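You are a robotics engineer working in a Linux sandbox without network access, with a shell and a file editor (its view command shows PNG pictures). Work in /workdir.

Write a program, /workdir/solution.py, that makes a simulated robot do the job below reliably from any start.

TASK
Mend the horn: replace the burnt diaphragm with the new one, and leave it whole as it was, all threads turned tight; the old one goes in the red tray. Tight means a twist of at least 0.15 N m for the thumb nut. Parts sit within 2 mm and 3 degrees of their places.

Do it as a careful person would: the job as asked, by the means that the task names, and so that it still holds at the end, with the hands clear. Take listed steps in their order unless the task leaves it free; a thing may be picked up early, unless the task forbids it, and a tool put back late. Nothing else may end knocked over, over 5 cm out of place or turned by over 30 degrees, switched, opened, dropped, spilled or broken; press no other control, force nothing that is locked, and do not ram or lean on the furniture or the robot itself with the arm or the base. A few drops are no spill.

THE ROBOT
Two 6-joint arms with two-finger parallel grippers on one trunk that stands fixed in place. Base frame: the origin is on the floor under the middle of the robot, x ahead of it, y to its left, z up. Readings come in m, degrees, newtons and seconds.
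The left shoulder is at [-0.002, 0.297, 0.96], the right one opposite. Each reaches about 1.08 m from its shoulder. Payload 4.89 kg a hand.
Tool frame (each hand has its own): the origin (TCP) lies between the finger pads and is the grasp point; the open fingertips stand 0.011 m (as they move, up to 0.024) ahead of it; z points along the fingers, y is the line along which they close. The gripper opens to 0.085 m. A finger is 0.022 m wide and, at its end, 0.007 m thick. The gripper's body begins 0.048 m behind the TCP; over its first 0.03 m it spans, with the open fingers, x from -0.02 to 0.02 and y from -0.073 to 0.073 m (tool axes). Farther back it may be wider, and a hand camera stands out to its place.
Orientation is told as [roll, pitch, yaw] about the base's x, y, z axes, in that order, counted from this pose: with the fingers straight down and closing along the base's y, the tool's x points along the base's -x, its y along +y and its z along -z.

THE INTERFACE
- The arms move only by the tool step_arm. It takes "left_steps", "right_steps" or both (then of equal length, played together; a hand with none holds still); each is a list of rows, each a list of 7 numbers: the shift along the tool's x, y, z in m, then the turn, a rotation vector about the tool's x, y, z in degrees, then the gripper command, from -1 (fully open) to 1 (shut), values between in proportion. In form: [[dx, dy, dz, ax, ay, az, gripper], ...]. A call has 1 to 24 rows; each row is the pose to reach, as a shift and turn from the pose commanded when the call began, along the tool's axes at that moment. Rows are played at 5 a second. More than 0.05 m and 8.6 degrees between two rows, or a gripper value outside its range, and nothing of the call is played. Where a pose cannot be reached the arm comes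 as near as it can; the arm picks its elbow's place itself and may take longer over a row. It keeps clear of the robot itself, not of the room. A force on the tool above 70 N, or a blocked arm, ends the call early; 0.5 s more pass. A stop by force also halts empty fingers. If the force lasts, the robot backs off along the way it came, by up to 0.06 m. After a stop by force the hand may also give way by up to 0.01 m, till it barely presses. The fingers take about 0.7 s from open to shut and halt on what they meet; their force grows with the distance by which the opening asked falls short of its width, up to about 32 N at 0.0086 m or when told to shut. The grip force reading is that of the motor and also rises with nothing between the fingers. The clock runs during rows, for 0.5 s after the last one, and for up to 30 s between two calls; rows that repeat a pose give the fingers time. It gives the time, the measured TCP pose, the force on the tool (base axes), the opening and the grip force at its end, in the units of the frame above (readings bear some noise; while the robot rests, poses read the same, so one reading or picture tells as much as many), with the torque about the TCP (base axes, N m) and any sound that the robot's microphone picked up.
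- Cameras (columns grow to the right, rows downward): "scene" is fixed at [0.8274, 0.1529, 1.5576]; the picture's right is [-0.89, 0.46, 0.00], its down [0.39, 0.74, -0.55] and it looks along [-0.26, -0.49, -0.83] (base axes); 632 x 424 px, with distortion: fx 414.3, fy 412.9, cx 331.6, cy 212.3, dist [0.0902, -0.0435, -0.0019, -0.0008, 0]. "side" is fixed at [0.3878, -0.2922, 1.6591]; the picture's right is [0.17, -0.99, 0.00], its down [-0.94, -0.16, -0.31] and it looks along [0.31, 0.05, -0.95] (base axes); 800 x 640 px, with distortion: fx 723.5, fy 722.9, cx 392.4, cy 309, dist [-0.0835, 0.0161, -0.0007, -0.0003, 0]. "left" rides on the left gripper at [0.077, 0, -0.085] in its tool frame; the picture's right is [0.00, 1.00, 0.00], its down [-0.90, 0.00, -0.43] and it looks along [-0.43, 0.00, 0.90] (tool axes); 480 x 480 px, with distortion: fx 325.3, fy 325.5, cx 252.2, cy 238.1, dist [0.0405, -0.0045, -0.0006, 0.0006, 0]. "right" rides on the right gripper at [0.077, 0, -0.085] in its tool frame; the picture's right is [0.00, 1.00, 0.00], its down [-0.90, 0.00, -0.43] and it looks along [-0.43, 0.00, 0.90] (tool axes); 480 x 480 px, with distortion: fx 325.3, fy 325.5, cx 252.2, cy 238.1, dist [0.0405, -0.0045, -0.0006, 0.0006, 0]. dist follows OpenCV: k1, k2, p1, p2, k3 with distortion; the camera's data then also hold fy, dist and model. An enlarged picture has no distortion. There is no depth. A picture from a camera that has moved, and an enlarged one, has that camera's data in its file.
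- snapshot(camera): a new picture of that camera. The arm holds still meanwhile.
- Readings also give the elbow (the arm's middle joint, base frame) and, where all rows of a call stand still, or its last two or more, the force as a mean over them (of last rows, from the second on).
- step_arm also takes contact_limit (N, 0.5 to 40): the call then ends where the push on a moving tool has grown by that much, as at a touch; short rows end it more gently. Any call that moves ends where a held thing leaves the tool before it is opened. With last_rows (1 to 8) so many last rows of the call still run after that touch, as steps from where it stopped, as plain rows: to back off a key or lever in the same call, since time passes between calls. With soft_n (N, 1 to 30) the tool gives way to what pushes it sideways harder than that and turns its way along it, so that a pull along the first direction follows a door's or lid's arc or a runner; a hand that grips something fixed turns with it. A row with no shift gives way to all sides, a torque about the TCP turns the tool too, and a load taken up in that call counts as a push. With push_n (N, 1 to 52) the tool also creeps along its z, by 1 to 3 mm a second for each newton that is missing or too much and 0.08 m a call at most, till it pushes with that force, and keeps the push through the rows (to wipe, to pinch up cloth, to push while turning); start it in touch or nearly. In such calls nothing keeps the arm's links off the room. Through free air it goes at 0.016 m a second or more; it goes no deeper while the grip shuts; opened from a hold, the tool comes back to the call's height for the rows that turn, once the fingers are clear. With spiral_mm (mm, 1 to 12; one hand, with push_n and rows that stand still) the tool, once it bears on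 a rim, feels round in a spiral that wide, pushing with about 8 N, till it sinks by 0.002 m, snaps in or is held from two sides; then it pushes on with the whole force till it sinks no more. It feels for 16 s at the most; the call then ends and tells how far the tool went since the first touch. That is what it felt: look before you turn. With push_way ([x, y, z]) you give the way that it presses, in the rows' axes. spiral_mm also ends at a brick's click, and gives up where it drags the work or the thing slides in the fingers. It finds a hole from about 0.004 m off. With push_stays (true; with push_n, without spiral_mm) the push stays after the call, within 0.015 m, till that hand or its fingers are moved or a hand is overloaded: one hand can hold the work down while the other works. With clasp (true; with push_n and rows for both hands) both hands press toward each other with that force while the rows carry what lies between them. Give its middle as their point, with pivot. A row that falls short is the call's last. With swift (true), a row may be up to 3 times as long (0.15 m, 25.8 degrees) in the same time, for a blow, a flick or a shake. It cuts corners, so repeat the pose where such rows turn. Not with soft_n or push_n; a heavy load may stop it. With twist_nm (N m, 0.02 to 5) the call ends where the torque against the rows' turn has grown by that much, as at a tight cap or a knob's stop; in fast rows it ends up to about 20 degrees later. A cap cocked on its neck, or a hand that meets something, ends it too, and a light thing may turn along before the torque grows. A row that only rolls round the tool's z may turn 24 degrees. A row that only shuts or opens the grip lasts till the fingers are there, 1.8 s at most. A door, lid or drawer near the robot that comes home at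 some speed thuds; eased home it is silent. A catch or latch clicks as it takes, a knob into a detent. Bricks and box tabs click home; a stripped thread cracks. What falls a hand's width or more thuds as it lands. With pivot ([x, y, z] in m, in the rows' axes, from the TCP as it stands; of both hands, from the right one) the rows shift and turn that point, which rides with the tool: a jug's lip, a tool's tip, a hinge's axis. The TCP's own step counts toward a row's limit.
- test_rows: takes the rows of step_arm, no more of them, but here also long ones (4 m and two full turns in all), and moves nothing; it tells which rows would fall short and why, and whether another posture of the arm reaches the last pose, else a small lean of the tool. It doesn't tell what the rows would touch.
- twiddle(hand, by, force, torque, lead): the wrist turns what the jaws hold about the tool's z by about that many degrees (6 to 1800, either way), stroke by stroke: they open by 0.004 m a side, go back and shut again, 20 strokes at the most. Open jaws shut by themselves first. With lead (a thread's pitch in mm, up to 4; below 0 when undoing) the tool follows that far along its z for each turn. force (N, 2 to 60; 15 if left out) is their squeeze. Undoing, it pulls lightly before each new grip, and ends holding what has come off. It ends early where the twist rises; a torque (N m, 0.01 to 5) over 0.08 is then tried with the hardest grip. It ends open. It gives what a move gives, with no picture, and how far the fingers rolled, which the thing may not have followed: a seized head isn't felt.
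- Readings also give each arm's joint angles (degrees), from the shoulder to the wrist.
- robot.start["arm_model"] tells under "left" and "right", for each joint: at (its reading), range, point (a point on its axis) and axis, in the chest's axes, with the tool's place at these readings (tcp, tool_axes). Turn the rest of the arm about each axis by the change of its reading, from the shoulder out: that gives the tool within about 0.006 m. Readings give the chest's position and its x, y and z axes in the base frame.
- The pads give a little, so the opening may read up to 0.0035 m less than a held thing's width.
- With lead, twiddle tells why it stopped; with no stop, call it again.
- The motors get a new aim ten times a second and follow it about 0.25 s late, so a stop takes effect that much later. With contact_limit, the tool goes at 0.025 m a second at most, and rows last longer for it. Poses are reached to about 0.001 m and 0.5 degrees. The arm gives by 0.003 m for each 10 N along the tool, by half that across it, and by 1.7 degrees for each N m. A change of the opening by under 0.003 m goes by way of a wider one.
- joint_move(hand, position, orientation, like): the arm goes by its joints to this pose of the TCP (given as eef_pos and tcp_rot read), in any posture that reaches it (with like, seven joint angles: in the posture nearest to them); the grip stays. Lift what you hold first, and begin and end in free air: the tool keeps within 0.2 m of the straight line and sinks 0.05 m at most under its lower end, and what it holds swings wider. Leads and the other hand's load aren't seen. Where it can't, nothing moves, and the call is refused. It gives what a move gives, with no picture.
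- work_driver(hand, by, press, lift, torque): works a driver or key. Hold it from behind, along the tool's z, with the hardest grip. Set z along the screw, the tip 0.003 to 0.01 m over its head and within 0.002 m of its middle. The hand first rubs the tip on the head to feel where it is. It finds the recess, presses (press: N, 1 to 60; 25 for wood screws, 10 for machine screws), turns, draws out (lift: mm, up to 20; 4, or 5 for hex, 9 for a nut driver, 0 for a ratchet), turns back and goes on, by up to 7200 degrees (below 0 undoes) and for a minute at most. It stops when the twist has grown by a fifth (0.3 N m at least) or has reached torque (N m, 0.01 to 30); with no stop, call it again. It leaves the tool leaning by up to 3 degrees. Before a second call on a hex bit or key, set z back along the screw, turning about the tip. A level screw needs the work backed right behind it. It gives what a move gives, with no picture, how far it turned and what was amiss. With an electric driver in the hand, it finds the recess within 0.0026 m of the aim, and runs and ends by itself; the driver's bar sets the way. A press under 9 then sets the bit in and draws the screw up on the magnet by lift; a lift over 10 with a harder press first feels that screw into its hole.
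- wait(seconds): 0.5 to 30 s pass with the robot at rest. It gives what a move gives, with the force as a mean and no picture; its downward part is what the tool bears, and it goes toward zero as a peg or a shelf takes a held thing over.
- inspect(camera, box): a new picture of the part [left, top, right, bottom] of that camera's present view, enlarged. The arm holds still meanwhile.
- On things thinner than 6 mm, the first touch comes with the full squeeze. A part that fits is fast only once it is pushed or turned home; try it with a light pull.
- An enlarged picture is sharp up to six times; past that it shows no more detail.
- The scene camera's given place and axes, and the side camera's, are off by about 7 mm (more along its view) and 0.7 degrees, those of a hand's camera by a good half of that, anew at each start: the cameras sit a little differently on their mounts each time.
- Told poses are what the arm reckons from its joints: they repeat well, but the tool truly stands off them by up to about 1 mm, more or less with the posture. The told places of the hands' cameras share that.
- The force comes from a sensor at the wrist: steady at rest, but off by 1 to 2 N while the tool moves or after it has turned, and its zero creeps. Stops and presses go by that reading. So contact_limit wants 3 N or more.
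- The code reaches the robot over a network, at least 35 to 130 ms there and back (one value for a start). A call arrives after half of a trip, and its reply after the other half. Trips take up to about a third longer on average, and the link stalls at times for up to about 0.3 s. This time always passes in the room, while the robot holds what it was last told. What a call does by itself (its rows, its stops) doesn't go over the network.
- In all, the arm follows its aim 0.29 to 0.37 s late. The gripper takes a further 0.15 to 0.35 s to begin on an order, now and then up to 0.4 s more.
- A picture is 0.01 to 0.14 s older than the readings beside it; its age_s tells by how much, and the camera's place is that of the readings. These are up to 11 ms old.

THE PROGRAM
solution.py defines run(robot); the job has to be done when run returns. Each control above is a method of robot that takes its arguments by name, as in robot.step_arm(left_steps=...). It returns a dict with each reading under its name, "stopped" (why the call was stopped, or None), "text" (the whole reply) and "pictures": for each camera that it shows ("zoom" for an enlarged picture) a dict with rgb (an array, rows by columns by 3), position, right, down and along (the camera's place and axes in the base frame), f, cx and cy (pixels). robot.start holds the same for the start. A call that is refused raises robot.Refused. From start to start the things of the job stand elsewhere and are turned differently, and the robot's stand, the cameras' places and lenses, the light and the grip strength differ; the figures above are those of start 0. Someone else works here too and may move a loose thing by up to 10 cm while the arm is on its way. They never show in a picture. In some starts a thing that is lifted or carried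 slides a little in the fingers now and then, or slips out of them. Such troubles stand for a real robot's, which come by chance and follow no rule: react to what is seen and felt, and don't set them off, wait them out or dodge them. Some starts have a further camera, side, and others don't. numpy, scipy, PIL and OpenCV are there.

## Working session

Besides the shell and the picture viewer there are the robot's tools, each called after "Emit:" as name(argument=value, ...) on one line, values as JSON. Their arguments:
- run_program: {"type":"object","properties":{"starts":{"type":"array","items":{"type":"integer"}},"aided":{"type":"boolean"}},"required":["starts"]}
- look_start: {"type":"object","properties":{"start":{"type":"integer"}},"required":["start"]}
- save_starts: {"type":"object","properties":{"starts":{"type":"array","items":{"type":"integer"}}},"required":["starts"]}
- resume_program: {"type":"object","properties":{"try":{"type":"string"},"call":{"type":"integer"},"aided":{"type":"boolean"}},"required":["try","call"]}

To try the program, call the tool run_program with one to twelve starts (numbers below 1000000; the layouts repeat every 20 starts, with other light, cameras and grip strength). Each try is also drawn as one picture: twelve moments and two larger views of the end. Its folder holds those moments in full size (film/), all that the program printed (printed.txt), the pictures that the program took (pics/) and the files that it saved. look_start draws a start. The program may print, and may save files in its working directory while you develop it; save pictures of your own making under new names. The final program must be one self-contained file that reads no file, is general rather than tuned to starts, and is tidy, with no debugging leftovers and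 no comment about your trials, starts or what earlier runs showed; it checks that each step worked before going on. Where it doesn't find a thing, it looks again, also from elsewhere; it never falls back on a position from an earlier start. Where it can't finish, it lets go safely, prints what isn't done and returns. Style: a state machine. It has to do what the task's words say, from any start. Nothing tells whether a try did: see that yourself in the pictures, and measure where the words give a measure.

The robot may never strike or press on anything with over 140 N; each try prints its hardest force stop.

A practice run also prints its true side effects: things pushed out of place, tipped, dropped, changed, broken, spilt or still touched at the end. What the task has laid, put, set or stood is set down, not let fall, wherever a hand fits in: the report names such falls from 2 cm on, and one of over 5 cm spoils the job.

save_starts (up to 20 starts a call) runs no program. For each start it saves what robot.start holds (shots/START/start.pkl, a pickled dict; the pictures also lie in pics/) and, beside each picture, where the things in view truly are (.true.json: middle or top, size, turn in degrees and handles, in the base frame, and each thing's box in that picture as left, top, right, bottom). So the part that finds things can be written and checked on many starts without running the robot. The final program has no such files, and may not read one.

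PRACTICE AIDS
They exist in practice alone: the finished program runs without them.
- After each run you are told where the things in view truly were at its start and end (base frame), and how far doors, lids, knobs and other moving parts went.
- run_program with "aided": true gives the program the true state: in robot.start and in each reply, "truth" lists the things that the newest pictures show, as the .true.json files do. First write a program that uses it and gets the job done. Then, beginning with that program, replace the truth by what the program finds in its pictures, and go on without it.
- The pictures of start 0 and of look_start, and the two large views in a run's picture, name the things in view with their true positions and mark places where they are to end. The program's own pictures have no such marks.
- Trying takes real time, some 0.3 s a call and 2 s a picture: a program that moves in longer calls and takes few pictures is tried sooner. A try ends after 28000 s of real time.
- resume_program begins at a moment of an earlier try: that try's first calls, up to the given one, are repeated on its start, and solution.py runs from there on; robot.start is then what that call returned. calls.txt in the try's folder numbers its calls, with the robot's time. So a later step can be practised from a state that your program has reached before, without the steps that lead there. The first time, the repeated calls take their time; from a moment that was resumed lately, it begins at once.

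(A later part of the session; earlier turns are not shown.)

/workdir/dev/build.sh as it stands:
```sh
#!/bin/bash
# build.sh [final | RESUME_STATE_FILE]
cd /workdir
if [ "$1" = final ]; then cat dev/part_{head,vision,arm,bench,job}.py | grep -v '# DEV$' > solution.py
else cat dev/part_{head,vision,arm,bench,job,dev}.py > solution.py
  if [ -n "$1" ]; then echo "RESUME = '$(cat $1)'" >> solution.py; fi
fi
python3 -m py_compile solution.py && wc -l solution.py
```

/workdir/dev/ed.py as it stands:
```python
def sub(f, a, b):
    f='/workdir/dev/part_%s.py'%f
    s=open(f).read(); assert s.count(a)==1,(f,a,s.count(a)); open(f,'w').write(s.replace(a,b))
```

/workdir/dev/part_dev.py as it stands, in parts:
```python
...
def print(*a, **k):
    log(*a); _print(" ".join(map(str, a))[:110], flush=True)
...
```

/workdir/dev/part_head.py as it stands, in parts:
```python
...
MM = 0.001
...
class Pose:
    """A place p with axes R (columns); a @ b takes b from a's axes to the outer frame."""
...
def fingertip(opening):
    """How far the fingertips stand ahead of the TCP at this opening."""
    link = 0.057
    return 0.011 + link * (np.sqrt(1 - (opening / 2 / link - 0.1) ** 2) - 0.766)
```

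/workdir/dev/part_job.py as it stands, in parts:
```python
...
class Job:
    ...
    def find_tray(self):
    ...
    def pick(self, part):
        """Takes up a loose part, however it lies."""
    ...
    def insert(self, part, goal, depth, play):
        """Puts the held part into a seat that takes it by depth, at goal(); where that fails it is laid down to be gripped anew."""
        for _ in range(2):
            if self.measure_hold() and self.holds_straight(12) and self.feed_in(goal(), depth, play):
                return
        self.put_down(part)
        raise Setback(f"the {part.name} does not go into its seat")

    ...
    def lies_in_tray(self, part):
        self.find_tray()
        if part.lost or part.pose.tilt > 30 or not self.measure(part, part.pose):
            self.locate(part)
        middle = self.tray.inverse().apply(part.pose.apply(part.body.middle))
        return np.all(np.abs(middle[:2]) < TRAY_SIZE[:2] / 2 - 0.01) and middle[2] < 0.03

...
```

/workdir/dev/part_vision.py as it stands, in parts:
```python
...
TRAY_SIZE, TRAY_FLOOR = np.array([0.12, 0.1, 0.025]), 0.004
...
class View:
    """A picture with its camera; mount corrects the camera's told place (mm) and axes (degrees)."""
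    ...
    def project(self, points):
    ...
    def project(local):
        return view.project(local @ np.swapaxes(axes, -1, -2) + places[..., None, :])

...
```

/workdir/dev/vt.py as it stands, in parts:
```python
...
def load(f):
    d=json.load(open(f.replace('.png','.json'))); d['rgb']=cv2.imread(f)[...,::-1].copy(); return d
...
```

View /workdir/pics/m.png

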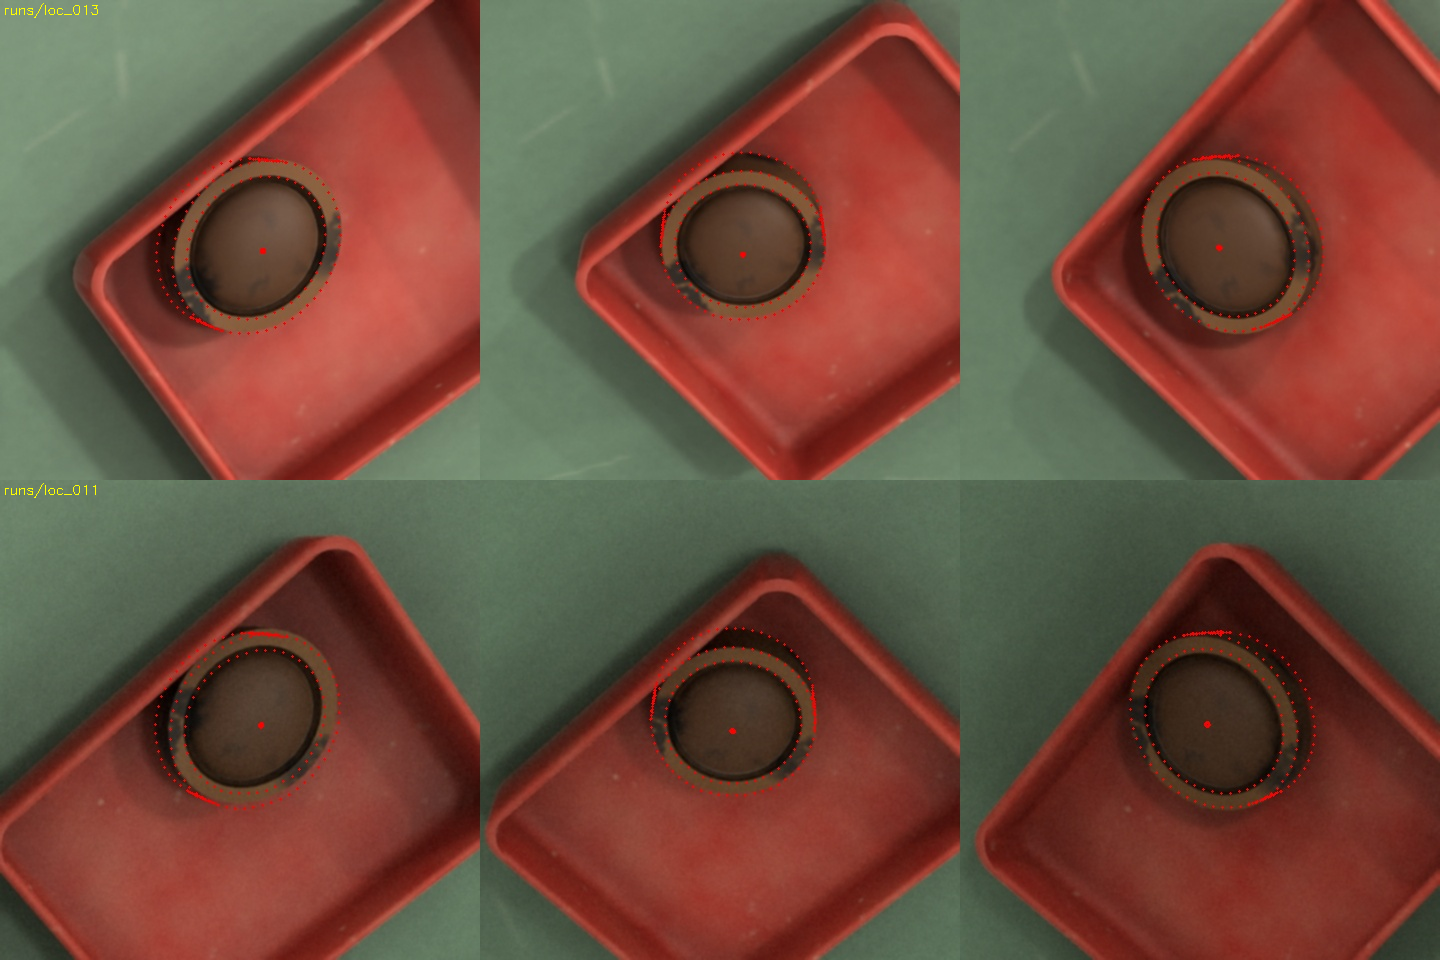

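```bash
cd /workdir; ls runs/028_start67 | grep -v -E '^(ov|view|loc|state|map)_'; tail -5 runs/028_start67/calls.txt; echo; for d in runs/0{1[5-9],2}*; do f=$d/log.txt; [ -f $f ] || continue; awk -v d=$d '/^== /{st=$0} /CHAOS drop/{c=1} /LOST/{ if (st ~ /aside|in the tray/) {printf "%s %s %s | %s\n", d, (c?"chaos":"NATURAL"), substr($0,1,70), st; p=1}; c=0}' $f; done | grep NATURAL | cut -c1-190
```

```text
calls.txt
film
film.png
log.txt
pics
printed.txt
solution.py
469 1020.6 s snapshot
470 1020.8 s inspect
471 1023.1 s step_arm
472 1023.3 s inspect
473 1025.2 s step_arm

runs/015_start6 NATURAL    LOST at (662.4 -339.0 880.8|-0.1 0.4 y153.4)  | == 4 set the first nut aside t=112.7 calls=41
runs/015_start8 NATURAL    LOST at (751.5 -374.9 888.7|0.1 -0.0 y85.3)  | == 4 set the first nut aside t=119.6 calls=43
runs/019_start23 NATURAL    LOST back cover at (679.9 54.6 880.4|-0.2 0.1 y28.1) 0.00  | == 8 set the cover aside t=258.8 calls=102
runs/019_start24 NATURAL    LOST None at (561.2 387.3 836.5|0.0 0.0 y8.9) 23.70  | == 4 set the first nut aside t=153.2 calls=62
runs/019_start27 NATURAL    LOST None at (660.6 -218.4 836.9|-0.0 0.1 y10.9) 23.50  | == 6 set the second nut aside t=232.5 calls=94
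runs/019_start27 NATURAL    LOST None at (660.3 -218.2 836.8|0.1 0.2 y-26.2) 24.00  | == 6 set the second nut aside t=261.5 calls=111
runs/019_start27 NATURAL    LOST None at (660.1 -218.7 836.4|0.1 -0.3 y41.4) 23.30  | == 6 set the second nut aside t=290.0 calls=128
runs/019_start29 NATURAL    LOST burnt diaphragm at (772.9 -13.8 1040.8|0.2 -0.1 y-22.4) 0.00  | == 10 put the burnt diaphragm in the tray t=449.4 calls=240
runs/025_start60 NATURAL    LOST burnt diaphragm at (684.7 -462.6 897.5|0.1 0.0 y-25.5) 0.00  | == 10 put the burnt diaphragm in the tray t=338.2 calls=144
runs/025_start64 NATURAL    LOST back cover at (517.1 393.3 880.4|-0.3 -0.1 y6.6) 0.00  | == 8 set the cover aside t=341.5 calls=139
runs/026_start64 NATURAL    LOST back cover at (534.6 523.3 893.1|-3.9 -2.5 y14.1) 0.00  | == 8 set the cover aside t=383.6 calls=161
runs/028_start65 NATURAL    LOST burnt diaphragm at (796.7 -442.9 767.3|-0.2 0.0 y-12.0) 0.00  | == 10 put the burnt diaphragm in the tray t=317.1 calls=129
```

```bash
cd /workdir; for s in 025_start68 028_start67 028_start70 028_start65 028_start71 028_start73 028_start76 025_start66; do echo "## $s"; grep -E "CHAOS drop|LOCATE.*TRUE|^== |  lay " runs/$s/log.txt | sed 's/match 0.00.*//' | awk '/^== /{t=$0; next} {print substr($0,1,130), "<<", t}' | sed 's/calls=.*//' | grep -E "aside" | grep -vE "^   lay.*XX" | cut -c1-190 | head -14; done
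```

```text
## 025_start68
   CHAOS drop of thumb nut 1 at (665.2 -374.0 884.7|0.0 -0.1 y112.3) << == 4 set the first nut aside t=119.0 
   LOCATE thumb nut 1 at [ 662. -428.  740.] 0.03 -> middle [ 661.9 -427.   736.1] tilt 178 dir 0  << == 4 set the first nut aside t=128.3 
   CHAOS drop of thumb nut 2 at (599.2 -218.5 895.9|-0.0 0.0 y41.2) << == 6 set the second nut aside t=226.5 
   LOCATE thumb nut 2 at [ 606. -221.  740.] 0.03 -> middle [ 602.2 -220.   736.1] tilt 0 dir 0  << == 6 set the second nut aside t=238.2 
   CHAOS drop of back cover at (707.5 -189.6 893.4|-0.0 -0.0 y-16.2) << == 8 set the cover aside t=268.0 
   LOCATE back cover at [ 708. -186.  740.] 0.03 -> middle [ 709.6 -185.7  730.4] tilt 0 dir 0  << == 8 set the cover aside t=275.0 
   CHAOS drop of back cover at (708.1 -185.5 849.8|-0.0 -0.0 y14.7) << == 8 set the cover aside t=275.0 
   LOCATE back cover at [ 708. -188.  740.] 0.03 -> middle [ 710.3 -185.8  729.4] tilt 0 dir 0  << == 8 set the cover aside t=312.0 
   lay back cover cost 0.00 (564.9 -435.5 746.9|0.0 0.0 y-16.3) -> (564.4 -434.9 720.1|0.0 0.0 y-45.8)  << == 8 set the cover aside t=312.0 
## 028_start67
   CHAOS drop of thumb nut 1 at (585.7 -253.2 891.1|-0.0 0.0 y71.3) << == 4 set the first nut aside t=122.0 
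   LOCATE thumb nut 1 at [ 552. -262.  740.] 0.03 -> middle [ 558.6 -262.3  730.7] tilt 78 dir -177  << == 4 set the first nut aside t=132.9 
   LOCATE thumb nut 1 at [ 551. -262.  740.] 0.03 -> middle [ 560.5 -262.   728.2] tilt 78 dir -177  << == 4 set the first nut aside t=132.9 
   lay thumb nut 1 cost 38.92 (541.2 -178.4 754.4|-40.3 44.4 y42.2) -> (529.9 -188.6 719.6|0.0 0.0 y157.8)  << == 4 set the first nut aside t=132.9 
   CHAOS drop of thumb nut 2 at (548.6 -267.7 896.8|0.0 0.0 y25.4) << == 6 set the second nut aside t=291.4 
   LOCATE thumb nut 2 at [ 550. -270.  740.] 0.03 -> middle [ 547.2 -269.8  736.6] tilt 0 dir 0  << == 6 set the second nut aside t=304.0 
   lay back cover cost 0.01 (530.3 -396.1 747.1|-0.0 -0.0 y-12.8) -> (529.9 -396.5 719.6|-0.0 0.0 y166.9)  << == 8 set the cover aside t=336.8 
## 028_start70
   CHAOS drop of thumb nut 1 at (545.4 -439.3 880.2|-0.0 -0.0 y-17.4) << == 4 set the first nut aside t=119.5 
   LOCATE thumb nut 1 at [ 542. -391.  740.] 0.03 -> middle [ 541.6 -386.4  736.2] tilt 180 dir 0  << == 4 set the first nut aside t=134.0 
   CHAOS drop of thumb nut 2 at (686.8 -191.0 894.3|-0.0 -0.0 y56.2) << == 6 set the second nut aside t=232.3 
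   LOCATE thumb nut 2 at [ 692. -193.  740.] 0.03 -> middle [ 689.4 -190.8  736.2] tilt 0 dir 0  << == 6 set the second nut aside t=243.4 
   CHAOS drop of back cover at (604.4 -86.1 900.2|0.0 0.0 y20.0) << == 8 set the cover aside t=275.4 
   LOCATE back cover at [609. -95. 740.] 0.03 -> middle [610.  -92.  730.5] tilt 1 dir -97  << == 8 set the cover aside t=282.6 
## 028_start65
   CHAOS drop of thumb nut 1 at (654.1 -344.8 899.2|0.0 0.0 y2.2) << == 4 set the first nut aside t=118.1 
   LOCATE thumb nut 1 at [ 657. -347.  740.] 0.03 -> middle [ 654.7 -347.   736.1] tilt 2 dir 120  << == 4 set the first nut aside t=130.6 
   lay thumb nut 2 cost 0.00 (795.1 -188.6 763.7|0.0 0.0 y8.0) -> (794.7 -188.4 720.1|0.0 0.0 y74.7)  << == 6 set the second nut aside t=227.8 
   CHAOS drop of back cover at (643.7 -40.9 894.4|0.0 0.0 y-3.0) << == 8 set the cover aside t=262.8 
   LOCATE back cover at [644. -34. 740.] 0.03 -> middle [644.5 -30.9 729.4] tilt 0 dir 0  << == 8 set the cover aside t=269.8 
## 028_start71
   CHAOS drop of thumb nut 1 at (733.7 -256.3 887.6|-0.0 -0.0 y89.9) << == 4 set the first nut aside t=110.6 
   LOCATE thumb nut 1 at [723. -25. 739.] 0.03 -> middle [722.5 -22.6 723.5] tilt 162 dir -1  << == 4 set the first nut aside t=121.0 
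   LOCATE thumb nut 1 at [ 708. -259.  739.] 0.05 -> middle [ 749.2 -263.9  772.7] tilt 20 dir 173  << == 4 set the first nut aside t=121.0 
   LOCATE thumb nut 1 at [ 773. -225.  804.] 0.06 -> middle [ 736.  -255.6  802.2] tilt 1 dir 48  << == 4 set the first nut aside t=121.0 
   CHAOS drop of thumb nut 1 at (617.1 -228.5 824.2|0.1 -0.1 y6.5) << == 4 set the first nut aside t=121.0 
   LOCATE thumb nut 1 at [ 620. -229.  739.] 0.03 -> middle [ 617.6 -228.8  734.7] tilt 2 dir 60  << == 4 set the first nut aside t=199.3 
   CHAOS drop of thumb nut 2 at (796.4 -311.4 890.4|-0.0 -0.0 y63.6) << == 6 set the second nut aside t=299.3 
   LOCATE thumb nut 2 at [ 801. -316.  739.] 0.03 -> middle [ 798.5 -315.7  734.7] tilt 2 dir 0  << == 6 set the second nut aside t=310.4 
   CHAOS drop of thumb nut 2 at (690.7 -313.6 895.3|0.0 0.0 y-9.0) << == 6 set the second nut aside t=310.4 
   LOCATE thumb nut 2 at [ 647. -286.  739.] 0.03 -> middle [ 648.1 -285.1  734.7] tilt 178 dir 60  << == 6 set the second nut aside t=353.4 
   lay back cover cost 0.00 (633.5 -108.2 744.8|0.0 -0.0 y17.3) -> (633.1 -108.5 718.6|-0.0 -0.0 y16.9)  << == 8 set the cover aside t=386.2 
## 028_start73
   CHAOS drop of thumb nut 1 at (702.6 -342.6 891.1|-0.0 -0.0 y66.6) << == 4 set the first nut aside t=108.9 
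   LOCATE thumb nut 1 at [ 614. -346.  740.] 0.03 -> middle [ 607.4 -343.2  730.2] tilt 80 dir -2  << == 4 set the first nut aside t=119.1 
   CHAOS drop of thumb nut 2 at (746.5 -264.3 883.2|0.1 0.0 y136.7) << == 6 set the second nut aside t=219.0 
   LOCATE thumb nut 2 at [ 675. -216.  740.] 0.03 -> middle [ 667.6 -214.8  730.9] tilt 75 dir -12  << == 6 set the second nut aside t=227.5 
   CHAOS drop of back cover at (752.4 -373.0 887.7|0.0 -0.0 y-55.2) << == 8 set the cover aside t=261.5 
   LOCATE back cover at [ 739. -426.  740.] 0.03 -> middle [ 739.1 -425.8  734.7] tilt 5 dir -101  << == 8 set the cover aside t=267.1 
   LOCATE back cover at [ 675. -474.  740.] 0.03 -> middle [ 677.3 -473.6  729.4] tilt 0 dir 0  << == 8 set the cover aside t=267.1 
   CHAOS drop of back cover at (729.2 -131.8 781.9|0.0 0.0 y13.3) << == 8 set the cover aside t=267.1 
   LOCATE back cover at [ 732. -133.  740.] 0.03 -> middle [ 732.9 -130.7  730.4] tilt 0 dir 0  << == 8 set the cover aside t=337.3 
## 028_start76
   CHAOS drop of thumb nut 1 at (700.6 -256.8 888.8|-0.0 -0.0 y81.5) << == 4 set the first nut aside t=119.2 
   LOCATE thumb nut 1 at [ 697. -398.  739.] 0.03 -> middle [ 698.6 -390.3  729.8] tilt 92 dir -102  << == 4 set the first nut aside t=130.0 
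   CHAOS drop of thumb nut 2 at (663.0 -231.0 886.9|0.0 -0.0 y100.8) << == 6 set the second nut aside t=221.2 
   LOCATE thumb nut 2 at [ 598. -243.  739.] 0.03 -> middle [ 598.4 -243.7  734.8] tilt 178 dir -60  << == 6 set the second nut aside t=231.3 
   CHAOS drop of back cover at (736.6 -217.5 878.8|0.0 0.0 y39.7) << == 8 set the cover aside t=264.6 
   LOCATE back cover at [ 737. -217.  804.] 0.06 -> middle [ 736.1 -217.5  792. ] tilt 0 dir 0  << == 8 set the cover aside t=268.9 
   CHAOS drop of back cover at (655.9 -108.3 894.8|-0.0 0.0 y17.7) << == 8 set the cover aside t=268.9 
   LOCATE back cover at [ 652. -102.  739.] 0.03 -> middle [ 653.1 -103.6  729. ] tilt 1 dir 97  << == 8 set the cover aside t=310.0 
   lay back cover cost 0.67 (624.5 -341.7 747.2|-0.0 -0.2 y-5.0) -> (624.7 -341.8 718.9|-0.1 0.0 y29.5)  << == 8 set the cover aside t=310.0 
   CHAOS drop of back cover at (624.5 -341.7 753.2|-0.0 -0.2 y-5.0) << == 8 set the cover aside t=310.0 
   lay back cover cost 1.42 (616.6 -338.0 753.3|-0.0 -0.2 y-4.6) -> (616.7 -337.8 719.0|-0.3 0.0 y30.3)  << == 8 set the cover aside t=360.7 
## 025_start66
   lay thumb nut 1 cost 0.00 (567.4 -165.7 763.4|0.0 -0.0 y13.7) -> (568.2 -165.2 719.7|0.0 0.0 y83.7)  << == 4 set the first nut aside t=116.5 
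   lay thumb nut 2 cost 0.00 (512.4 -329.2 763.4|-0.0 -0.0 y-4.6) -> (512.2 -329.2 719.7|0.0 0.0 y57.4)  << == 6 set the second nut aside t=217.1 
   CHAOS drop of back cover at (560.2 -457.1 781.5|0.0 0.0 y-18.9) << == 8 set the cover aside t=251.2 
   LOCATE back cover at [ 557. -460.  740.] 0.03 -> middle [ 558.4 -457.9  730. ] tilt 0 dir 0  << == 8 set the cover aside t=263.1 
```

```bash
cd /workdir; cat > dev/t15.py <<'E'
import sys; sys.path.insert(0,'dev')
from t8 import *
import json
d=json.load(open('runs/028_start65/pics/142_right.json')); print(d.keys())
rgb=cv2.imread('runs/028_start65/pics/142_right.png')
d['rgb']=rgb[...,::-1]
v=View(d)
cam=Pose([0.077,0,-0.085],np.column_stack([[0,1,0],[-0.9,0,-0.43],[-0.43,0,0.9]])/np.array([1,np.hypot(.9,.43),np.hypot(.9,.43)]))
v.camera=cam
S=3
im=cv2.resize(np.clip(rgb*1.8,0,255).astype(np.uint8),None,fx=S,fy=S,interpolation=cv2.INTER_CUBIC)
op=0.0851; tip=fingertip(op)
for s in (1,-1):
    for y in (0,7,11):
        for back in range(0,40,2):
            u=v.project(np.array([0.011,s*(op/2+y*MM),tip-back*MM]))
            cv2.circle(im,tuple(((u+0.5)*S).astype(int)),2,(0,0,255) if back%10 else (0,255,255),-1)
cv2.imwrite('pics/m.png',im[700:])
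E
python3 dev/t15.py
```

```text
dict_keys(['position', 'right', 'down', 'along', 'f', 'cx', 'cy', 'fy', 'dist', 'model', 'age_s'])
```

View /workdir/pics/m.png

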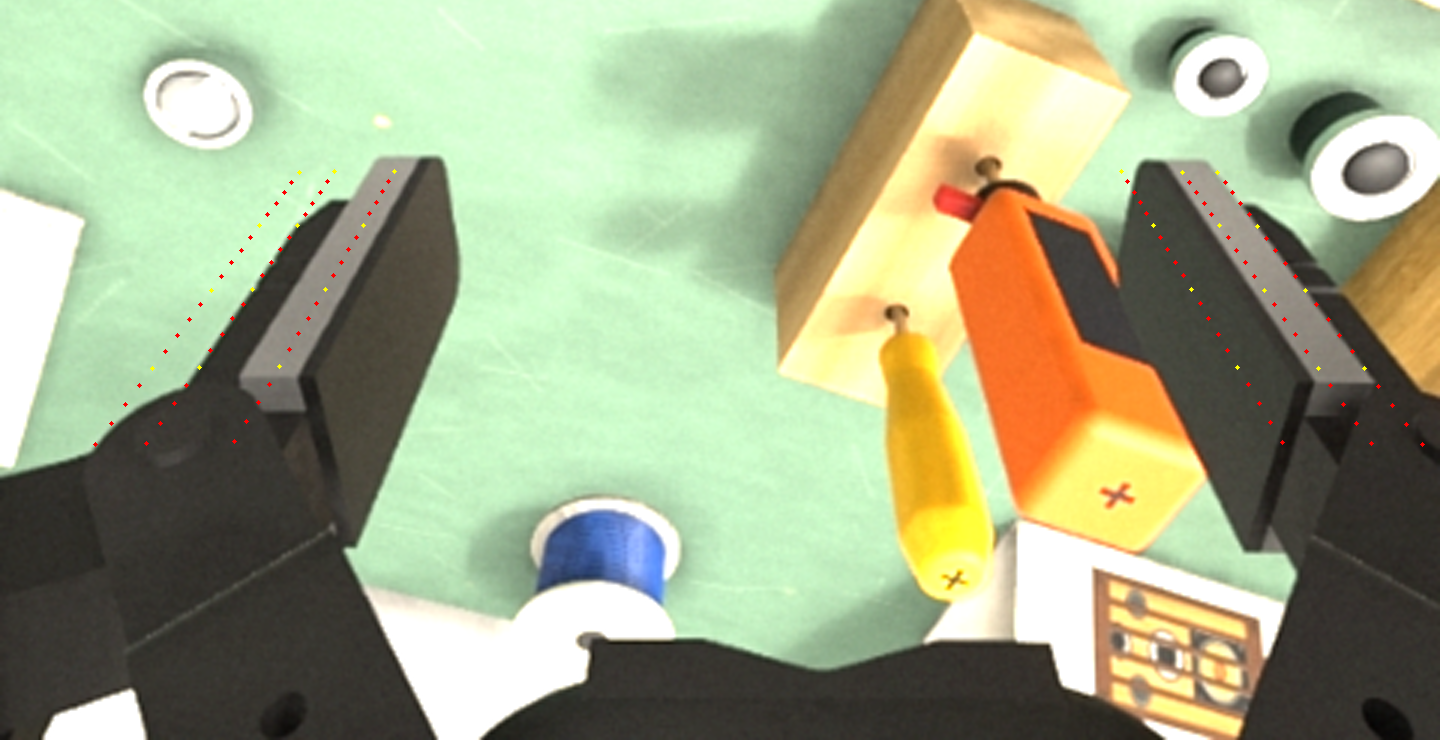

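```bash
cd /workdir; python3 - <<'E'
import sys; sys.path.insert(0,'dev')
from ed import sub
sub('arm','''    finger += [(x, half + y, tip - back, radius) for x in (-5, 5)''','''    finger += [(x, half + 10, tip - back, 3.6) for x in (-3.5, 3.5) for back in range(8, 38, 6)]
    finger += [(x, half + y, tip - back, radius) for x in (-5, 5)''')
sub('bench','''    return np.array([(a, b, share) for a, b in ring for share in np.linspace(0.2, 1, 6)]) * TRAY_SIZE
''','''    wall = np.array([(a, b, share) for a, b in ring for share in np.linspace(0.2, 1, 6)])
    return np.vstack([wall * TRAY_SIZE, wall * (TRAY_SIZE - [2 * TRAY_WALL, 2 * TRAY_WALL, 0])])
''')
sub('vision','TRAY_SIZE, TRAY_FLOOR = np.array([0.12, 0.1, 0.025]), 0.004','TRAY_SIZE, TRAY_WALL, TRAY_FLOOR = np.array([0.12, 0.1, 0.025]), 0.003, 0.004')
sub('job','if not part.lost and self.lies_in_tray(part):','if self.lies_in_tray(part):')
E
time python3 dev/t13.py; cat dev/t11.py | head -30
```

```text
nut up 0.0 n 16 none 0 [1 1 1 1 1 1 1 1 1 1 1 1 1 1 1 1]
nut up 0.04 n 16 none 0 [ 0  0  0  0  0  0  0  1  1  1  1  1  1 15 21 51]
nut up 0.066 n 16 none 0 [15 15 16 16 16 17 17 18 19 19 20 20 21 22 22 25]
nut up 0.09 n 16 none 0 [0 0 0 1 1 1 1 2 3 3 3 4 5 5 5 6]
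nut lie 0.0 n 16 none 0 [129 130 130 130 131 131 131 136 137 139 143 148 165 168 180 205]
nut lie 0.066 n 4 none 1 [207 295 302]
nut lie 0.08 n 16 none 0 [129 131 134 137 158 160 221 226 230 244 253 253 281 281 282 289]
nut lie 0.1 n 16 none 0 [129 129 130 132 133 183 186 202 205 207 208 209 211 212 240 281]
nut side 0.0 n 16 none 0 [140 141 143 143 145 147 147 148 149 150 160 183 185 202 203 204]
nut side 0.07 n 10 none 0 [135 137 173 197 205 232 247 249 254 259]
nut side 0.09 n 16 none 0 [141 144 148 162 172 205 205 208 217 217 226 232 240 242 243 246]
nut down 0.0 n 16 none 0 [270 270 270 270 270 270 270 270 270 270 270 270 270 270 270 270]
nut down 0.04 n 16 none 3 [267 270 270 271 278 290 338 338 341 343 351 373 378]
nut down 0.066 n 16 none 0 [294 296 297 297 300 302 312 340 341 341 342 344 348 350 351 351]
nut down 0.09 n 16 none 0 [268 270 271 272 272 273 273 278 279 283 283 332 332 334 335 336]
dia up 0.0 n 16 none 0 [4 4 4 4 4 4 4 4 4 4 4 4 4 4 4 4]
dia up 0.02 n 16 none 0 [1 1 1 1 2 2 2 2 4 4 4 4 4 4 5 5]
dia up 0.077 n 16 none 0 [0 1 1 1 2 3 3 4 5 5 5 6 6 6 7 8]
dia up 0.102 n 16 none 0 [ 0  1  1  1  1  1  2  2  3  3  3  4  4  5 16 17]
dia down 0.02 n 16 none 0 [228 228 228 228 228 228 229 229 229 229 229 230 231 231 231 231]
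dia down 0.077 n 16 none 0 [228 228 231 231 232 233 233 234 234 234 240 242 255 298 300 302]
dia down 0.102 n 16 none 0 [229 229 229 229 229 229 231 231 233 234 234 235 235 235 287 305]
dia side 0.07 n 7 none 0 [136 138 176 210 213 223 226]
dia side 0.09 n 16 none 0 [133 134 137 148 171 173 179 182 199 200 202 205 205 208 232 236]
dia side 0.11 n 16 none 0 [133 133 134 134 141 146 153 162 177 179 203 205 205 208 208 241]
cov up 0.106 n 16 none 0 [  0   0   0   1   1   1   1   2   2   3   3   5 105 105 107 107]
cov up 0.131 n 16 none 0 [  0   0   0   0   0   0   0   0   0   0   1  21  33 105 112 112]
# far tray / far parts for every layout
exec(open('/workdir/dev/t7.py').read().split("job = Job")[0])
def fmt(a):
    R = a.R if a.R[2, 2] > 0 else a.R @ FINGERS_DOWN
    s = swing_to(R[:, 2])
    return "(%.1f %.1f %.1f|%.1f %.1f y%.1f)" % (*(a.p / MM), s[0], s[1], Pose(a.p, R).yaw)
for s in range(20):
    R.start=pickle.load(open(f"/workdir/shots/{s}/start.pkl","rb"))
    d=json.load(open(glob.glob(f'/workdir/shots/{s}/**/*scene*.true.json',recursive=True)[0])); th=d['things'] if isinstance(d,dict) else d
    P={}
    for t in th: P.setdefault(t['name'],t)
    job=Job(R()); pose=lambda n: Pose([*(P[n].get('centre') or P[n]['top'])[:2],0.72],turn_z(P[n].get('yaw',0)))
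    job.horn=pose('horn driver'); job.arm=min(job.arms,key=lambda a:a.distance(job.horn.p)); job.map=BenchMap(job.horn.p)
    for cam in ("scene","side"):
        if cam in R.start["pictures"]: job.map.update(View(R.start["pictures"][cam]))
    job.tray=pose('tray'); job.new.pose=pose('new diaphragm'); job.mounted={job.old}
    g=job.upright_grip(job.old,job.seat_of(job.old),job.across_studs()); job.old.in_hand=g.hand.inverse()@job.seat_of(job.old); job.held=job.old; job.mounted=set(); job.grip_width=0.046
    spots = [(0, 0), *itertools.product((0.02, -0.02), (0.01, -0.01))]
    p=job.placing(job.old,job.tray.apply([(x,y,TRAY_FLOOR) for x,y in spots]),True)
    job.held=None
    n=job.easiest(job.new.grips(job.new.pose),job.obstacles(job.new))
    print(s,'horn ok',job.arm.can_take(g.hand.raised(0.06)),'tray',p and ('%.0f'%p.cost,fmt(p.hand)),'look lean %.0f'%(180-job.arm.facing(job.tray.p,(0.03,0,0.18)).tilt),'new',n and ('%.0f'%n.cost,'lean %.0f'%(180-n.hand.tilt)))
real	1m14.940s
user	2m21.896s
sys	0m0.168s
```

```bash
cd /workdir; python3 dev/t11.py; dev/build.sh runs/028_start65/state_0151.txt
```

```text
0 horn ok True tray ('0', '(658.0 -492.0 752.4|0.0 0.0 y-19.0)') look lean 0 new ('0', 'lean 0')
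1 horn ok True tray ('48', '(856.7 -474.2 755.2|-5.5 5.1 y46.8)') look lean 0 new ('114', 'lean 22')
2 horn ok True tray ('1', '(832.0 220.0 752.4|0.0 0.0 y9.6)') look lean 0 new ('110', 'lean 15')
3 horn ok True tray ('0', '(705.0 -427.0 752.4|0.0 0.0 y-12.0)') look lean 0 new ('1', 'lean 0')
4 horn ok True tray ('0', '(694.0 205.0 752.4|0.0 0.0 y-7.8)') look lean 0 new ('36', 'lean 0')
5 horn ok True tray ('0', '(797.0 -442.0 752.4|0.0 0.0 y-11.6)') look lean 0 new ('0', 'lean 0')
6 horn ok True tray ('0', '(753.0 -470.0 752.4|0.0 0.0 y-14.6)') look lean 0 new ('0', 'lean 0')
7 horn ok True tray ('0', '(700.0 -442.0 752.4|0.0 0.0 y-13.4)') look lean 0 new ('0', 'lean 0')
8 horn ok True tray ('59', '(703.3 -535.5 755.2|-7.5 0.9 y-96.6)') look lean 0 new ('0', 'lean 0')
9 horn ok True tray ('163', '(977.5 63.2 759.1|0.5 -22.5 y1.3)') look lean 20 new ('1', 'lean 0')
10 horn ok True tray ('0', '(702.0 -490.0 752.4|0.0 0.0 y-17.6)') look lean 0 new ('1', 'lean 0')
11 horn ok True tray ('0', '(692.0 -422.0 752.4|0.0 0.0 y-11.8)') look lean 0 new ('1', 'lean 0')
12 horn ok True tray ('0', '(710.0 -504.0 752.4|0.0 0.0 y-18.5)') look lean 0 new ('1', 'lean 0')
13 horn ok True tray ('0', '(861.0 -498.0 752.4|0.0 0.0 y-14.6)') look lean 0 new ('1', 'lean 0')
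14 horn ok True tray ('0', '(720.0 -381.0 752.4|0.0 0.0 y-7.7)') look lean 0 new ('110', 'lean 15')
15 horn ok True tray ('36', '(652.8 -517.8 752.4|0.0 0.0 y-21.6)') look lean 0 new ('122', 'lean 22')
16 horn ok True tray ('0', '(670.0 -502.0 752.4|0.0 0.0 y-19.6)') look lean 0 new ('1', 'lean 0')
17 horn ok True tray ('0', '(850.0 -502.0 752.4|0.0 0.0 y-15.1)') look lean 0 new ('0', 'lean 0')
18 horn ok True tray ('0', '(929.0 -422.0 752.4|0.0 0.0 y-8.5)') look lean 2 new ('36', 'lean 0')
19 horn ok True tray ('0', '(633.0 -483.0 752.4|0.0 0.0 y-19.0)') look lean 0 new ('0', 'lean 0')
1899 solution.py
```

Emit:
resume_program(try="028_start65", call=151, aided=true)

```text
start 65: the program ran to its end; ended at 734 s after 213 calls; force stops 0; side effects: hd burnt was dropped, not set down; picture: runs/029_start65/film.png
truly, at the start (base frame, m): horn driver middle [0.635, -0.188, 0.76], turned -77.0 degrees; new diaphragm middle [0.858, -0.059, 0.729], turned 66.0 degrees; back cover middle [0.635, -0.188, 0.794], turned -77.0 degrees; thumb nut middle [0.626, -0.147, 0.803], turned -77.0 degrees; thumb nut middle [0.644, -0.229, 0.803], turned -77.0 degrees; tray top [0.797, -0.442, 0.724], turned -63.0 degrees; electric cross screwdriver middle [0.717, 0.264, 0.879], turned 0.0 degrees; way bar (green end pushed in: it drives in; red: o middle [0.717, 0.259, 0.828], slid to 0.005 (shut -0.005, open 0.005); cross screwdriver middle [0.801, 0.265, 0.821], turned 0.0 degrees; electric cross screwdriver shaft middle [0.717, 0.265, 0.775], turned to 0.0 degrees (shut 0.0, open 360.0); tool block middle [0.76, 0.265, 0.755], turned 0.0 degrees; dome tweeter middle [0.658, 0.362, 0.734], turned -90.0 degrees; red tray middle [0.797, -0.442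, 0.732], turned -63.0 degrees; screw block middle [0.575, 0.41, 0.73], turned -90.0 degrees; square woofer middle [0.79, 0.422, 0.753], turned -85.0 degrees
truly, at the end (base frame, m): horn driver middle [0.634, -0.188, 0.76], turned -77.0 degrees; new diaphragm middle [0.635, -0.188, 0.787], turned -20.0 degrees; back cover middle [0.635, -0.188, 0.794], turned -77.0 degrees; thumb nut middle [0.625, -0.147, 0.803], turned -93.0 degrees; thumb nut middle [0.643, -0.229, 0.803], turned -96.0 degrees; burnt diaphragm middle [0.786, -0.464, 0.733], turned 1.0 degrees; tray top [0.798, -0.439, 0.724], turned -63.0 degrees; red tray middle [0.798, -0.439, 0.732], turned -63.0 degrees; electric cross screwdriver middle [0.717, 0.264, 0.879], turned 0.0 degrees
truly, parts that move: way bar (green end pushed in: it drives in; red: o slides from -5 (shut) to 5 (open) mm: 5 at the start, 5 to 5 on the way, 5 at the end; electric cross screwdriver shaft turns from 0 (shut) to 360 (open) degrees: 0 at the start, 0 to 0 on the way, 0 at the end
While trying to seat the cover: stopped in row 5 (right hand): the held thing left the tool; the commanded pos
The horn is mended.
```

```bash
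cd /workdir; sed -n '/== 10/,/== 11/p' runs/025_start60/log.txt | grep -E "==|LOST|LOCATE|CHAOS|While" | cut -c1-220; echo; sed -n '/== 10/,/== 11/p' runs/025_start74/log.txt | grep -E "==|LOST|LOCATE|CHAOS|While" | cut -c1-220; grep -l "LOST burnt" runs/*/log.txt
```

```text
== 10 put the burnt diaphragm in the tray t=334.2 calls=142
While trying to put the burnt diaphragm in the tray: stopped in row 10 (right hand): the held thing left the tool; the commanded pose is now the measured one
== 10 put the burnt diaphragm in the tray t=338.2 calls=144
   LOST burnt diaphragm at (684.7 -462.6 897.5|0.1 0.0 y-25.5) 0.00 
   LOCATE burnt diaphragm at [ 688. -338.  739.] 0.03 -> middle [ 686.8 -336.9  729.5] tilt 0 dir 126 match 0.00 #13 TRUE [([0.687, -0.337, 0.729], 0, -24.0)]
   CHAOS drop of burnt diaphragm at (686.7 -337.0 789.7|0.0 0.0 y-39.3)
While trying to put the burnt diaphragm in the tray: CHAOS
== 10 put the burnt diaphragm in the tray t=374.5 calls=165
   LOST burnt diaphragm at (686.5 -336.5 879.4|0.0 0.0 y-39.2) 0.00 
   LOCATE burnt diaphragm at [ 690. -340.  739.] 0.03 -> middle [ 690.2 -336.7  729.1] tilt 0 dir -66 match 0.00 #15 TRUE [([0.691, -0.337, 0.729], 0, -26.0)]
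While trying to put the burnt diaphragm in the tray: the fingers missed the burnt diaphragm
== 10 put the burnt diaphragm in the tray t=408.5 calls=185
   LOCATE burnt diaphragm at [ 651. -382.  739.] 0.03 -> middle [ 653.9 -386.4  728.1] tilt 0 dir -66 match 0.00 #17 TRUE [([0.654, -0.386, 0.729], 0, -26.0)]
== 11 seat the new diaphragm t=460.6 calls=220

== 10 put the burnt diaphragm in the tray t=286.9 calls=119
   CHAOS drop of burnt diaphragm at (718.7 -381.8 758.0|-0.0 -0.0 y-7.8)
While trying to put the burnt diaphragm in the tray: stopped in row 1 (right hand): the held thing left the tool; the commanded pose is now the measured one
== 10 put the burnt diaphragm in the tray t=301.7 calls=129
   LOST burnt diaphragm at (720.3 -381.9 766.6|0.3 -0.5 y-8.1) 0.00 
   LOCATE burnt diaphragm at [ 719. -380.  739.] 0.03 -> middle [ 719.8 -379.4  732.2] tilt 0 dir -6 match 0.00 #13 TRUE [([0.72, -0.379, 0.733], 0, 172.0)]
   CHAOS drop of burnt diaphragm at (718.7 -380.8 879.4|0.0 0.0 y-7.7)
While trying to put the burnt diaphragm in the tray: CHAOS
== 10 put the burnt diaphragm in the tray t=345.1 calls=154
   LOST burnt diaphragm at (718.8 -381.1 879.4|0.0 0.1 y-7.6) 0.00 
   LOCATE burnt diaphragm at [ 715. -382.  739.] 0.03 -> middle [ 715.7 -380.9  732.2] tilt 0 dir 126 match 0.00 #15 TRUE [([0.717, -0.381, 0.733], 0, 171.0)]
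   CHAOS drop of burnt diaphragm at (719.2 -380.5 786.9|0.0 0.0 y-7.7)
While trying to put the burnt diaphragm in the tray: CHAOS
== 10 put the burnt diaphragm in the tray t=389.3 calls=179
   LOST burnt diaphragm at (719.2 -380.1 787.4|0.2 -0.2 y-7.8) 0.00 
   LOCATE burnt diaphragm at [ 721. -379.  739.] 0.03 -> middle [ 719.  -380.9  732.2] tilt 0 dir -6 match 0.00 #17 TRUE [([0.72, -0.38, 0.733], 0, 174.0)]
   CHAOS drop of burnt diaphragm at (719.1 -380.1 821.4|-0.1 0.0 y-3.1)
While trying to put the burnt diaphragm in the tray: CHAOS
== 10 put the burnt diaphragm in the tray t=428.6 calls=201
   LOST burnt diaphragm at (719.2 -380.5 879.4|-0.2 0.1 y-3.1) 0.00 
   LOCATE burnt diaphragm at [ 725. -360.  739.] 0.03 -> middle [ 723.3 -358.8  732.8] tilt 2 dir 60 match 0.00 #19 TRUE [([0.724, -0.358, 0.733], 0, 171.0)]
   CHAOS drop of burnt diaphragm at (748.9 -384.5 899.4|0.0 0.0 y-7.7)
While trying to put the burnt diaphragm in the tray: CHAOS
== 10 put the burnt diaphragm in the tray t=470.2 calls=223
   LOST burnt diaphragm at (749.0 -384.7 899.1|0.0 0.1 y-7.7) 0.00 
   LOCATE burnt diaphragm at [ 839. -425.  739.] 0.03 -> middle [ 843.  -421.8  727.6] tilt 178 dir -20 match 0.00 #21 TRUE [([0.844, -0.422, 0.73], 180, 50.0)]
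   LOCATE burnt diaphragm at [ 720. -382.  739.] 0.03 -> middle [ 718.4 -380.9  732.2] tilt 178 dir -60 match 0.00 #22 TRUE [([0.719, -0.381, 0.733], 180, 48.0)]
== 11 seat the new diaphragm t=535.9 calls=262
runs/019_start20/log.txt
runs/019_start22/log.txt
runs/019_start27/log.txt
runs/019_start29/log.txt
runs/025_start60/log.txt
runs/025_start62/log.txt
runs/025_start74/log.txt
runs/028_start65/log.txt
runs/028_start70/log.txt
runs/028_start75/log.txt
runs/028_start78/log.txt
runs/029_start65/log.txt
```

```bash
cd /workdir; python3 - <<'E'
import sys; sys.path.insert(0,'dev')
from ed import sub
sub('job','''        if self.held is None:
            if self.lies_in_tray(part):
                return
            self.pick(part)
        self.find_tray()
''','''        if self.held is None:
            fallen = part.lost
            if not self.lies_in_tray(part):
                self.pick(part)
            elif not (fallen and self.retake(part)):
                return
        self.find_tray()
''')
sub('job','''    def bin_old(self, part):''','''    def retake(self, part):
        """Takes up a part that has fallen into the tray, to set it down properly; tells whether the hand fitted in."""
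        try:
            self.pick(part)
        except Setback as setback:
            if self.held or not self.lies_in_tray(part):
                raise
            print(f"The {part.name} is left as it fell into the tray: {setback}")
        return self.held is part

    def bin_old(self, part):''')
E
dev/build.sh runs/028_start65/state_0151.txt
```

```text
1911 solution.py
```

Emit:
resume_program(try="028_start65", call=151, aided=true)

```text
start 65: the program ran to its end; ended at 745 s after 226 calls; force stops 0; side effects: none; picture: runs/030_start65/film.png
truly, at the start (base frame, m): horn driver middle [0.635, -0.188, 0.76], turned -77.0 degrees; new diaphragm middle [0.858, -0.059, 0.729], turned 66.0 degrees; back cover middle [0.635, -0.188, 0.794], turned -77.0 degrees; thumb nut middle [0.626, -0.147, 0.803], turned -77.0 degrees; thumb nut middle [0.644, -0.229, 0.803], turned -77.0 degrees; tray top [0.797, -0.442, 0.724], turned -63.0 degrees; electric cross screwdriver middle [0.717, 0.264, 0.879], turned 0.0 degrees; way bar (green end pushed in: it drives in; red: o middle [0.717, 0.259, 0.828], slid to 0.005 (shut -0.005, open 0.005); cross screwdriver middle [0.801, 0.265, 0.821], turned 0.0 degrees; electric cross screwdriver shaft middle [0.717, 0.265, 0.775], turned to 0.0 degrees (shut 0.0, open 360.0); tool block middle [0.76, 0.265, 0.755], turned 0.0 degrees; dome tweeter middle [0.658, 0.362, 0.734], turned -90.0 degrees; red tray middle [0.797, -0.442, 0.732], turned -63.0 degrees; screw block middle [0.575, 0.41, 0.73], turned -90.0 degrees; square woofer middle [0.79, 0.422, 0.753], turned -85.0 degrees
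truly, at the end (base frame, m): horn driver middle [0.635, -0.188, 0.76], turned -77.0 degrees; new diaphragm middle [0.634, -0.188, 0.787], turned -21.0 degrees; back cover middle [0.634, -0.188, 0.794], turned -77.0 degrees; thumb nut middle [0.625, -0.147, 0.803], turned -103.0 degrees; thumb nut middle [0.644, -0.229, 0.803], turned -93.0 degrees; burnt diaphragm middle [0.798, -0.44, 0.733], turned -72.0 degrees; tray top [0.798, -0.439, 0.724], turned -63.0 degrees; red tray middle [0.798, -0.439, 0.732], turned -63.0 degrees; electric cross screwdriver middle [0.717, 0.264, 0.879], turned 0.0 degrees; woofer screw middle [0.575, 0.427, 0.742], turned -90.0 degrees; woofer screw middle [0.575, 0.393, 0.742], turned -90.0 degrees; woofer screw middle [0.575, 0.461, 0.742], turned -90.0 degrees; woofer screw middle [0.575, 0.359, 0.742], turned -90.0 degrees
truly, parts that move: way bar (green end pushed in: it drives in; red: o slides from -5 (shut) to 5 (open) mm: 5 at the start, 5 to 5 on the way, 5 at the end; electric cross screwdriver shaft turns from 0 (shut) to 360 (open) degrees: 0 at the start, 0 to 0 on the way, 0 at the end
The horn is mended.
```

```bash
cd /workdir; sed -n '/== 10/,/== 11/p' runs/030_start65/log.txt | cut -c1-200; mkdir -p dev/old5; cp dev/part_*.py dev/old5/; dev/build.sh runs/028_start75/state_0124.txt
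```

```text
== 10 put the burnt diaphragm in the tray t=358.4 calls=151
   LOST burnt diaphragm at (797.2 -437.2 879.5|-0.3 -0.1 y-10.2) 0.00 
   tray (797.3 -440.3 720.1|0.0 0.0 y-62.4) 
   LOCATE burnt diaphragm at [ 783. -471.  740.] 0.03 -> middle [ 785.9 -465.4  733.9] tilt 0 dir 66 match 0.00 #1 TRUE [([0.786, -0.464, 0.733], 0, 1.0)]
   support [0.55 0.59 0.6 ] 0.59298074 0.88748074 
   grip burnt diaphragm (785.9 -465.5 724.4|-0.2 0.1 y-12.0) cost 49.75 (790.3 -460.0 752.8|-0.2 0.1 y51.0) in hand (7.0 0.0 28.4|0.0 0.0 y63.0) 46.00 
   measure burnt diaphragm (786.1 -464.5 724.0|-0.2 -0.1 y-12.0) 1.00 #2
   grip burnt diaphragm (786.1 -464.5 724.0|-0.2 -0.1 y-12.0) cost 53.52 (789.5 -458.2 752.4|-0.2 -0.1 y61.1) in hand (7.0 0.0 28.4|0.0 0.0 y73.1) 46.00 
   tray (797.3 -440.4 720.1|0.0 0.0 y-62.7) 
   hold burnt diaphragm expected (7.0 0.0 28.4|0.0 0.0 y73.1) tight (7.9 0.3 28.2|-0.0 -0.0 y73.1) 0.90 free (7.9 0.3 28.1|-0.1 -0.2 y73.1) 0.92 
       #3
   lay burnt diaphragm cost 0.00 (805.0 -442.3 752.3|0.0 0.0 y-11.5) -> (797.3 -440.4 724.1|0.0 0.0 y-84.6) 
   touch 0.00 xy off [ 0.3 -0.2] [-0.4, -0.1, 0.8] 
   measure burnt diaphragm (797.7 -440.7 723.9|0.0 0.0 y-84.8) 1.00 #4
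   tray (797.2 -440.2 720.1|0.0 0.0 y-62.7) 
   measure burnt diaphragm (797.5 -440.9 723.9|0.0 0.0 y-84.8) 1.00 #5
== 11 seat the new diaphragm t=414.2 calls=189
1911 solution.py
```

Emit:
resume_program(try="028_start75", call=124, aided=true)

```text
start 75: the program ran to its end; ended at 699 s after 232 calls; force stops 0; side effects: none; picture: runs/031_start75/film.png
truly, at the start (base frame, m): horn driver middle [0.565, -0.288, 0.76], turned -115.0 degrees; new diaphragm middle [0.74, -0.15, 0.729], turned -153.0 degrees; back cover middle [0.565, -0.288, 0.794], turned -115.0 degrees; thumb nut middle [0.582, -0.25, 0.803], turned -115.0 degrees; thumb nut middle [0.547, -0.326, 0.803], turned -115.0 degrees; tray top [0.636, -0.503, 0.724], turned -68.0 degrees; red tray middle [0.636, -0.503, 0.732], turned -68.0 degrees; electric cross screwdriver middle [0.667, 0.164, 0.879], turned 0.0 degrees; way bar (green end pushed in: it drives in; red: o middle [0.667, 0.159, 0.828], slid to 0.005 (shut -0.005, open 0.005); cross screwdriver middle [0.751, 0.165, 0.821], turned 0.0 degrees; electric cross screwdriver shaft middle [0.667, 0.165, 0.775], turned to 0.0 degrees (shut 0.0, open 360.0); tool block middle [0.71, 0.165, 0.755], turned 0.0 degrees
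truly, at the end (base frame, m): horn driver middle [0.565, -0.288, 0.76], turned -115.0 degrees; new diaphragm middle [0.566, -0.288, 0.787], turned -103.0 degrees; back cover middle [0.566, -0.289, 0.794], turned -115.0 degrees; thumb nut middle [0.583, -0.25, 0.803], turned -91.0 degrees; thumb nut middle [0.547, -0.326, 0.803], turned -151.0 degrees; burnt diaphragm middle [0.635, -0.502, 0.733], turned -51.0 degrees; tray top [0.636, -0.502, 0.724], turned -68.0 degrees; red tray middle [0.636, -0.502, 0.732], turned -68.0 degrees; leaflet middle [0.949, -0.326, 0.853], turned -76.0 degrees
truly, parts that move: way bar (green end pushed in: it drives in; red: o slides from -5 (shut) to 5 (open) mm: 5 at the start, 5 to 5 on the way, 5 at the end; electric cross screwdriver shaft turns from 0 (shut) to 360 (open) degrees: 0 at the start, 0 to 0 on the way, 0 at the end
The horn is mended.
```

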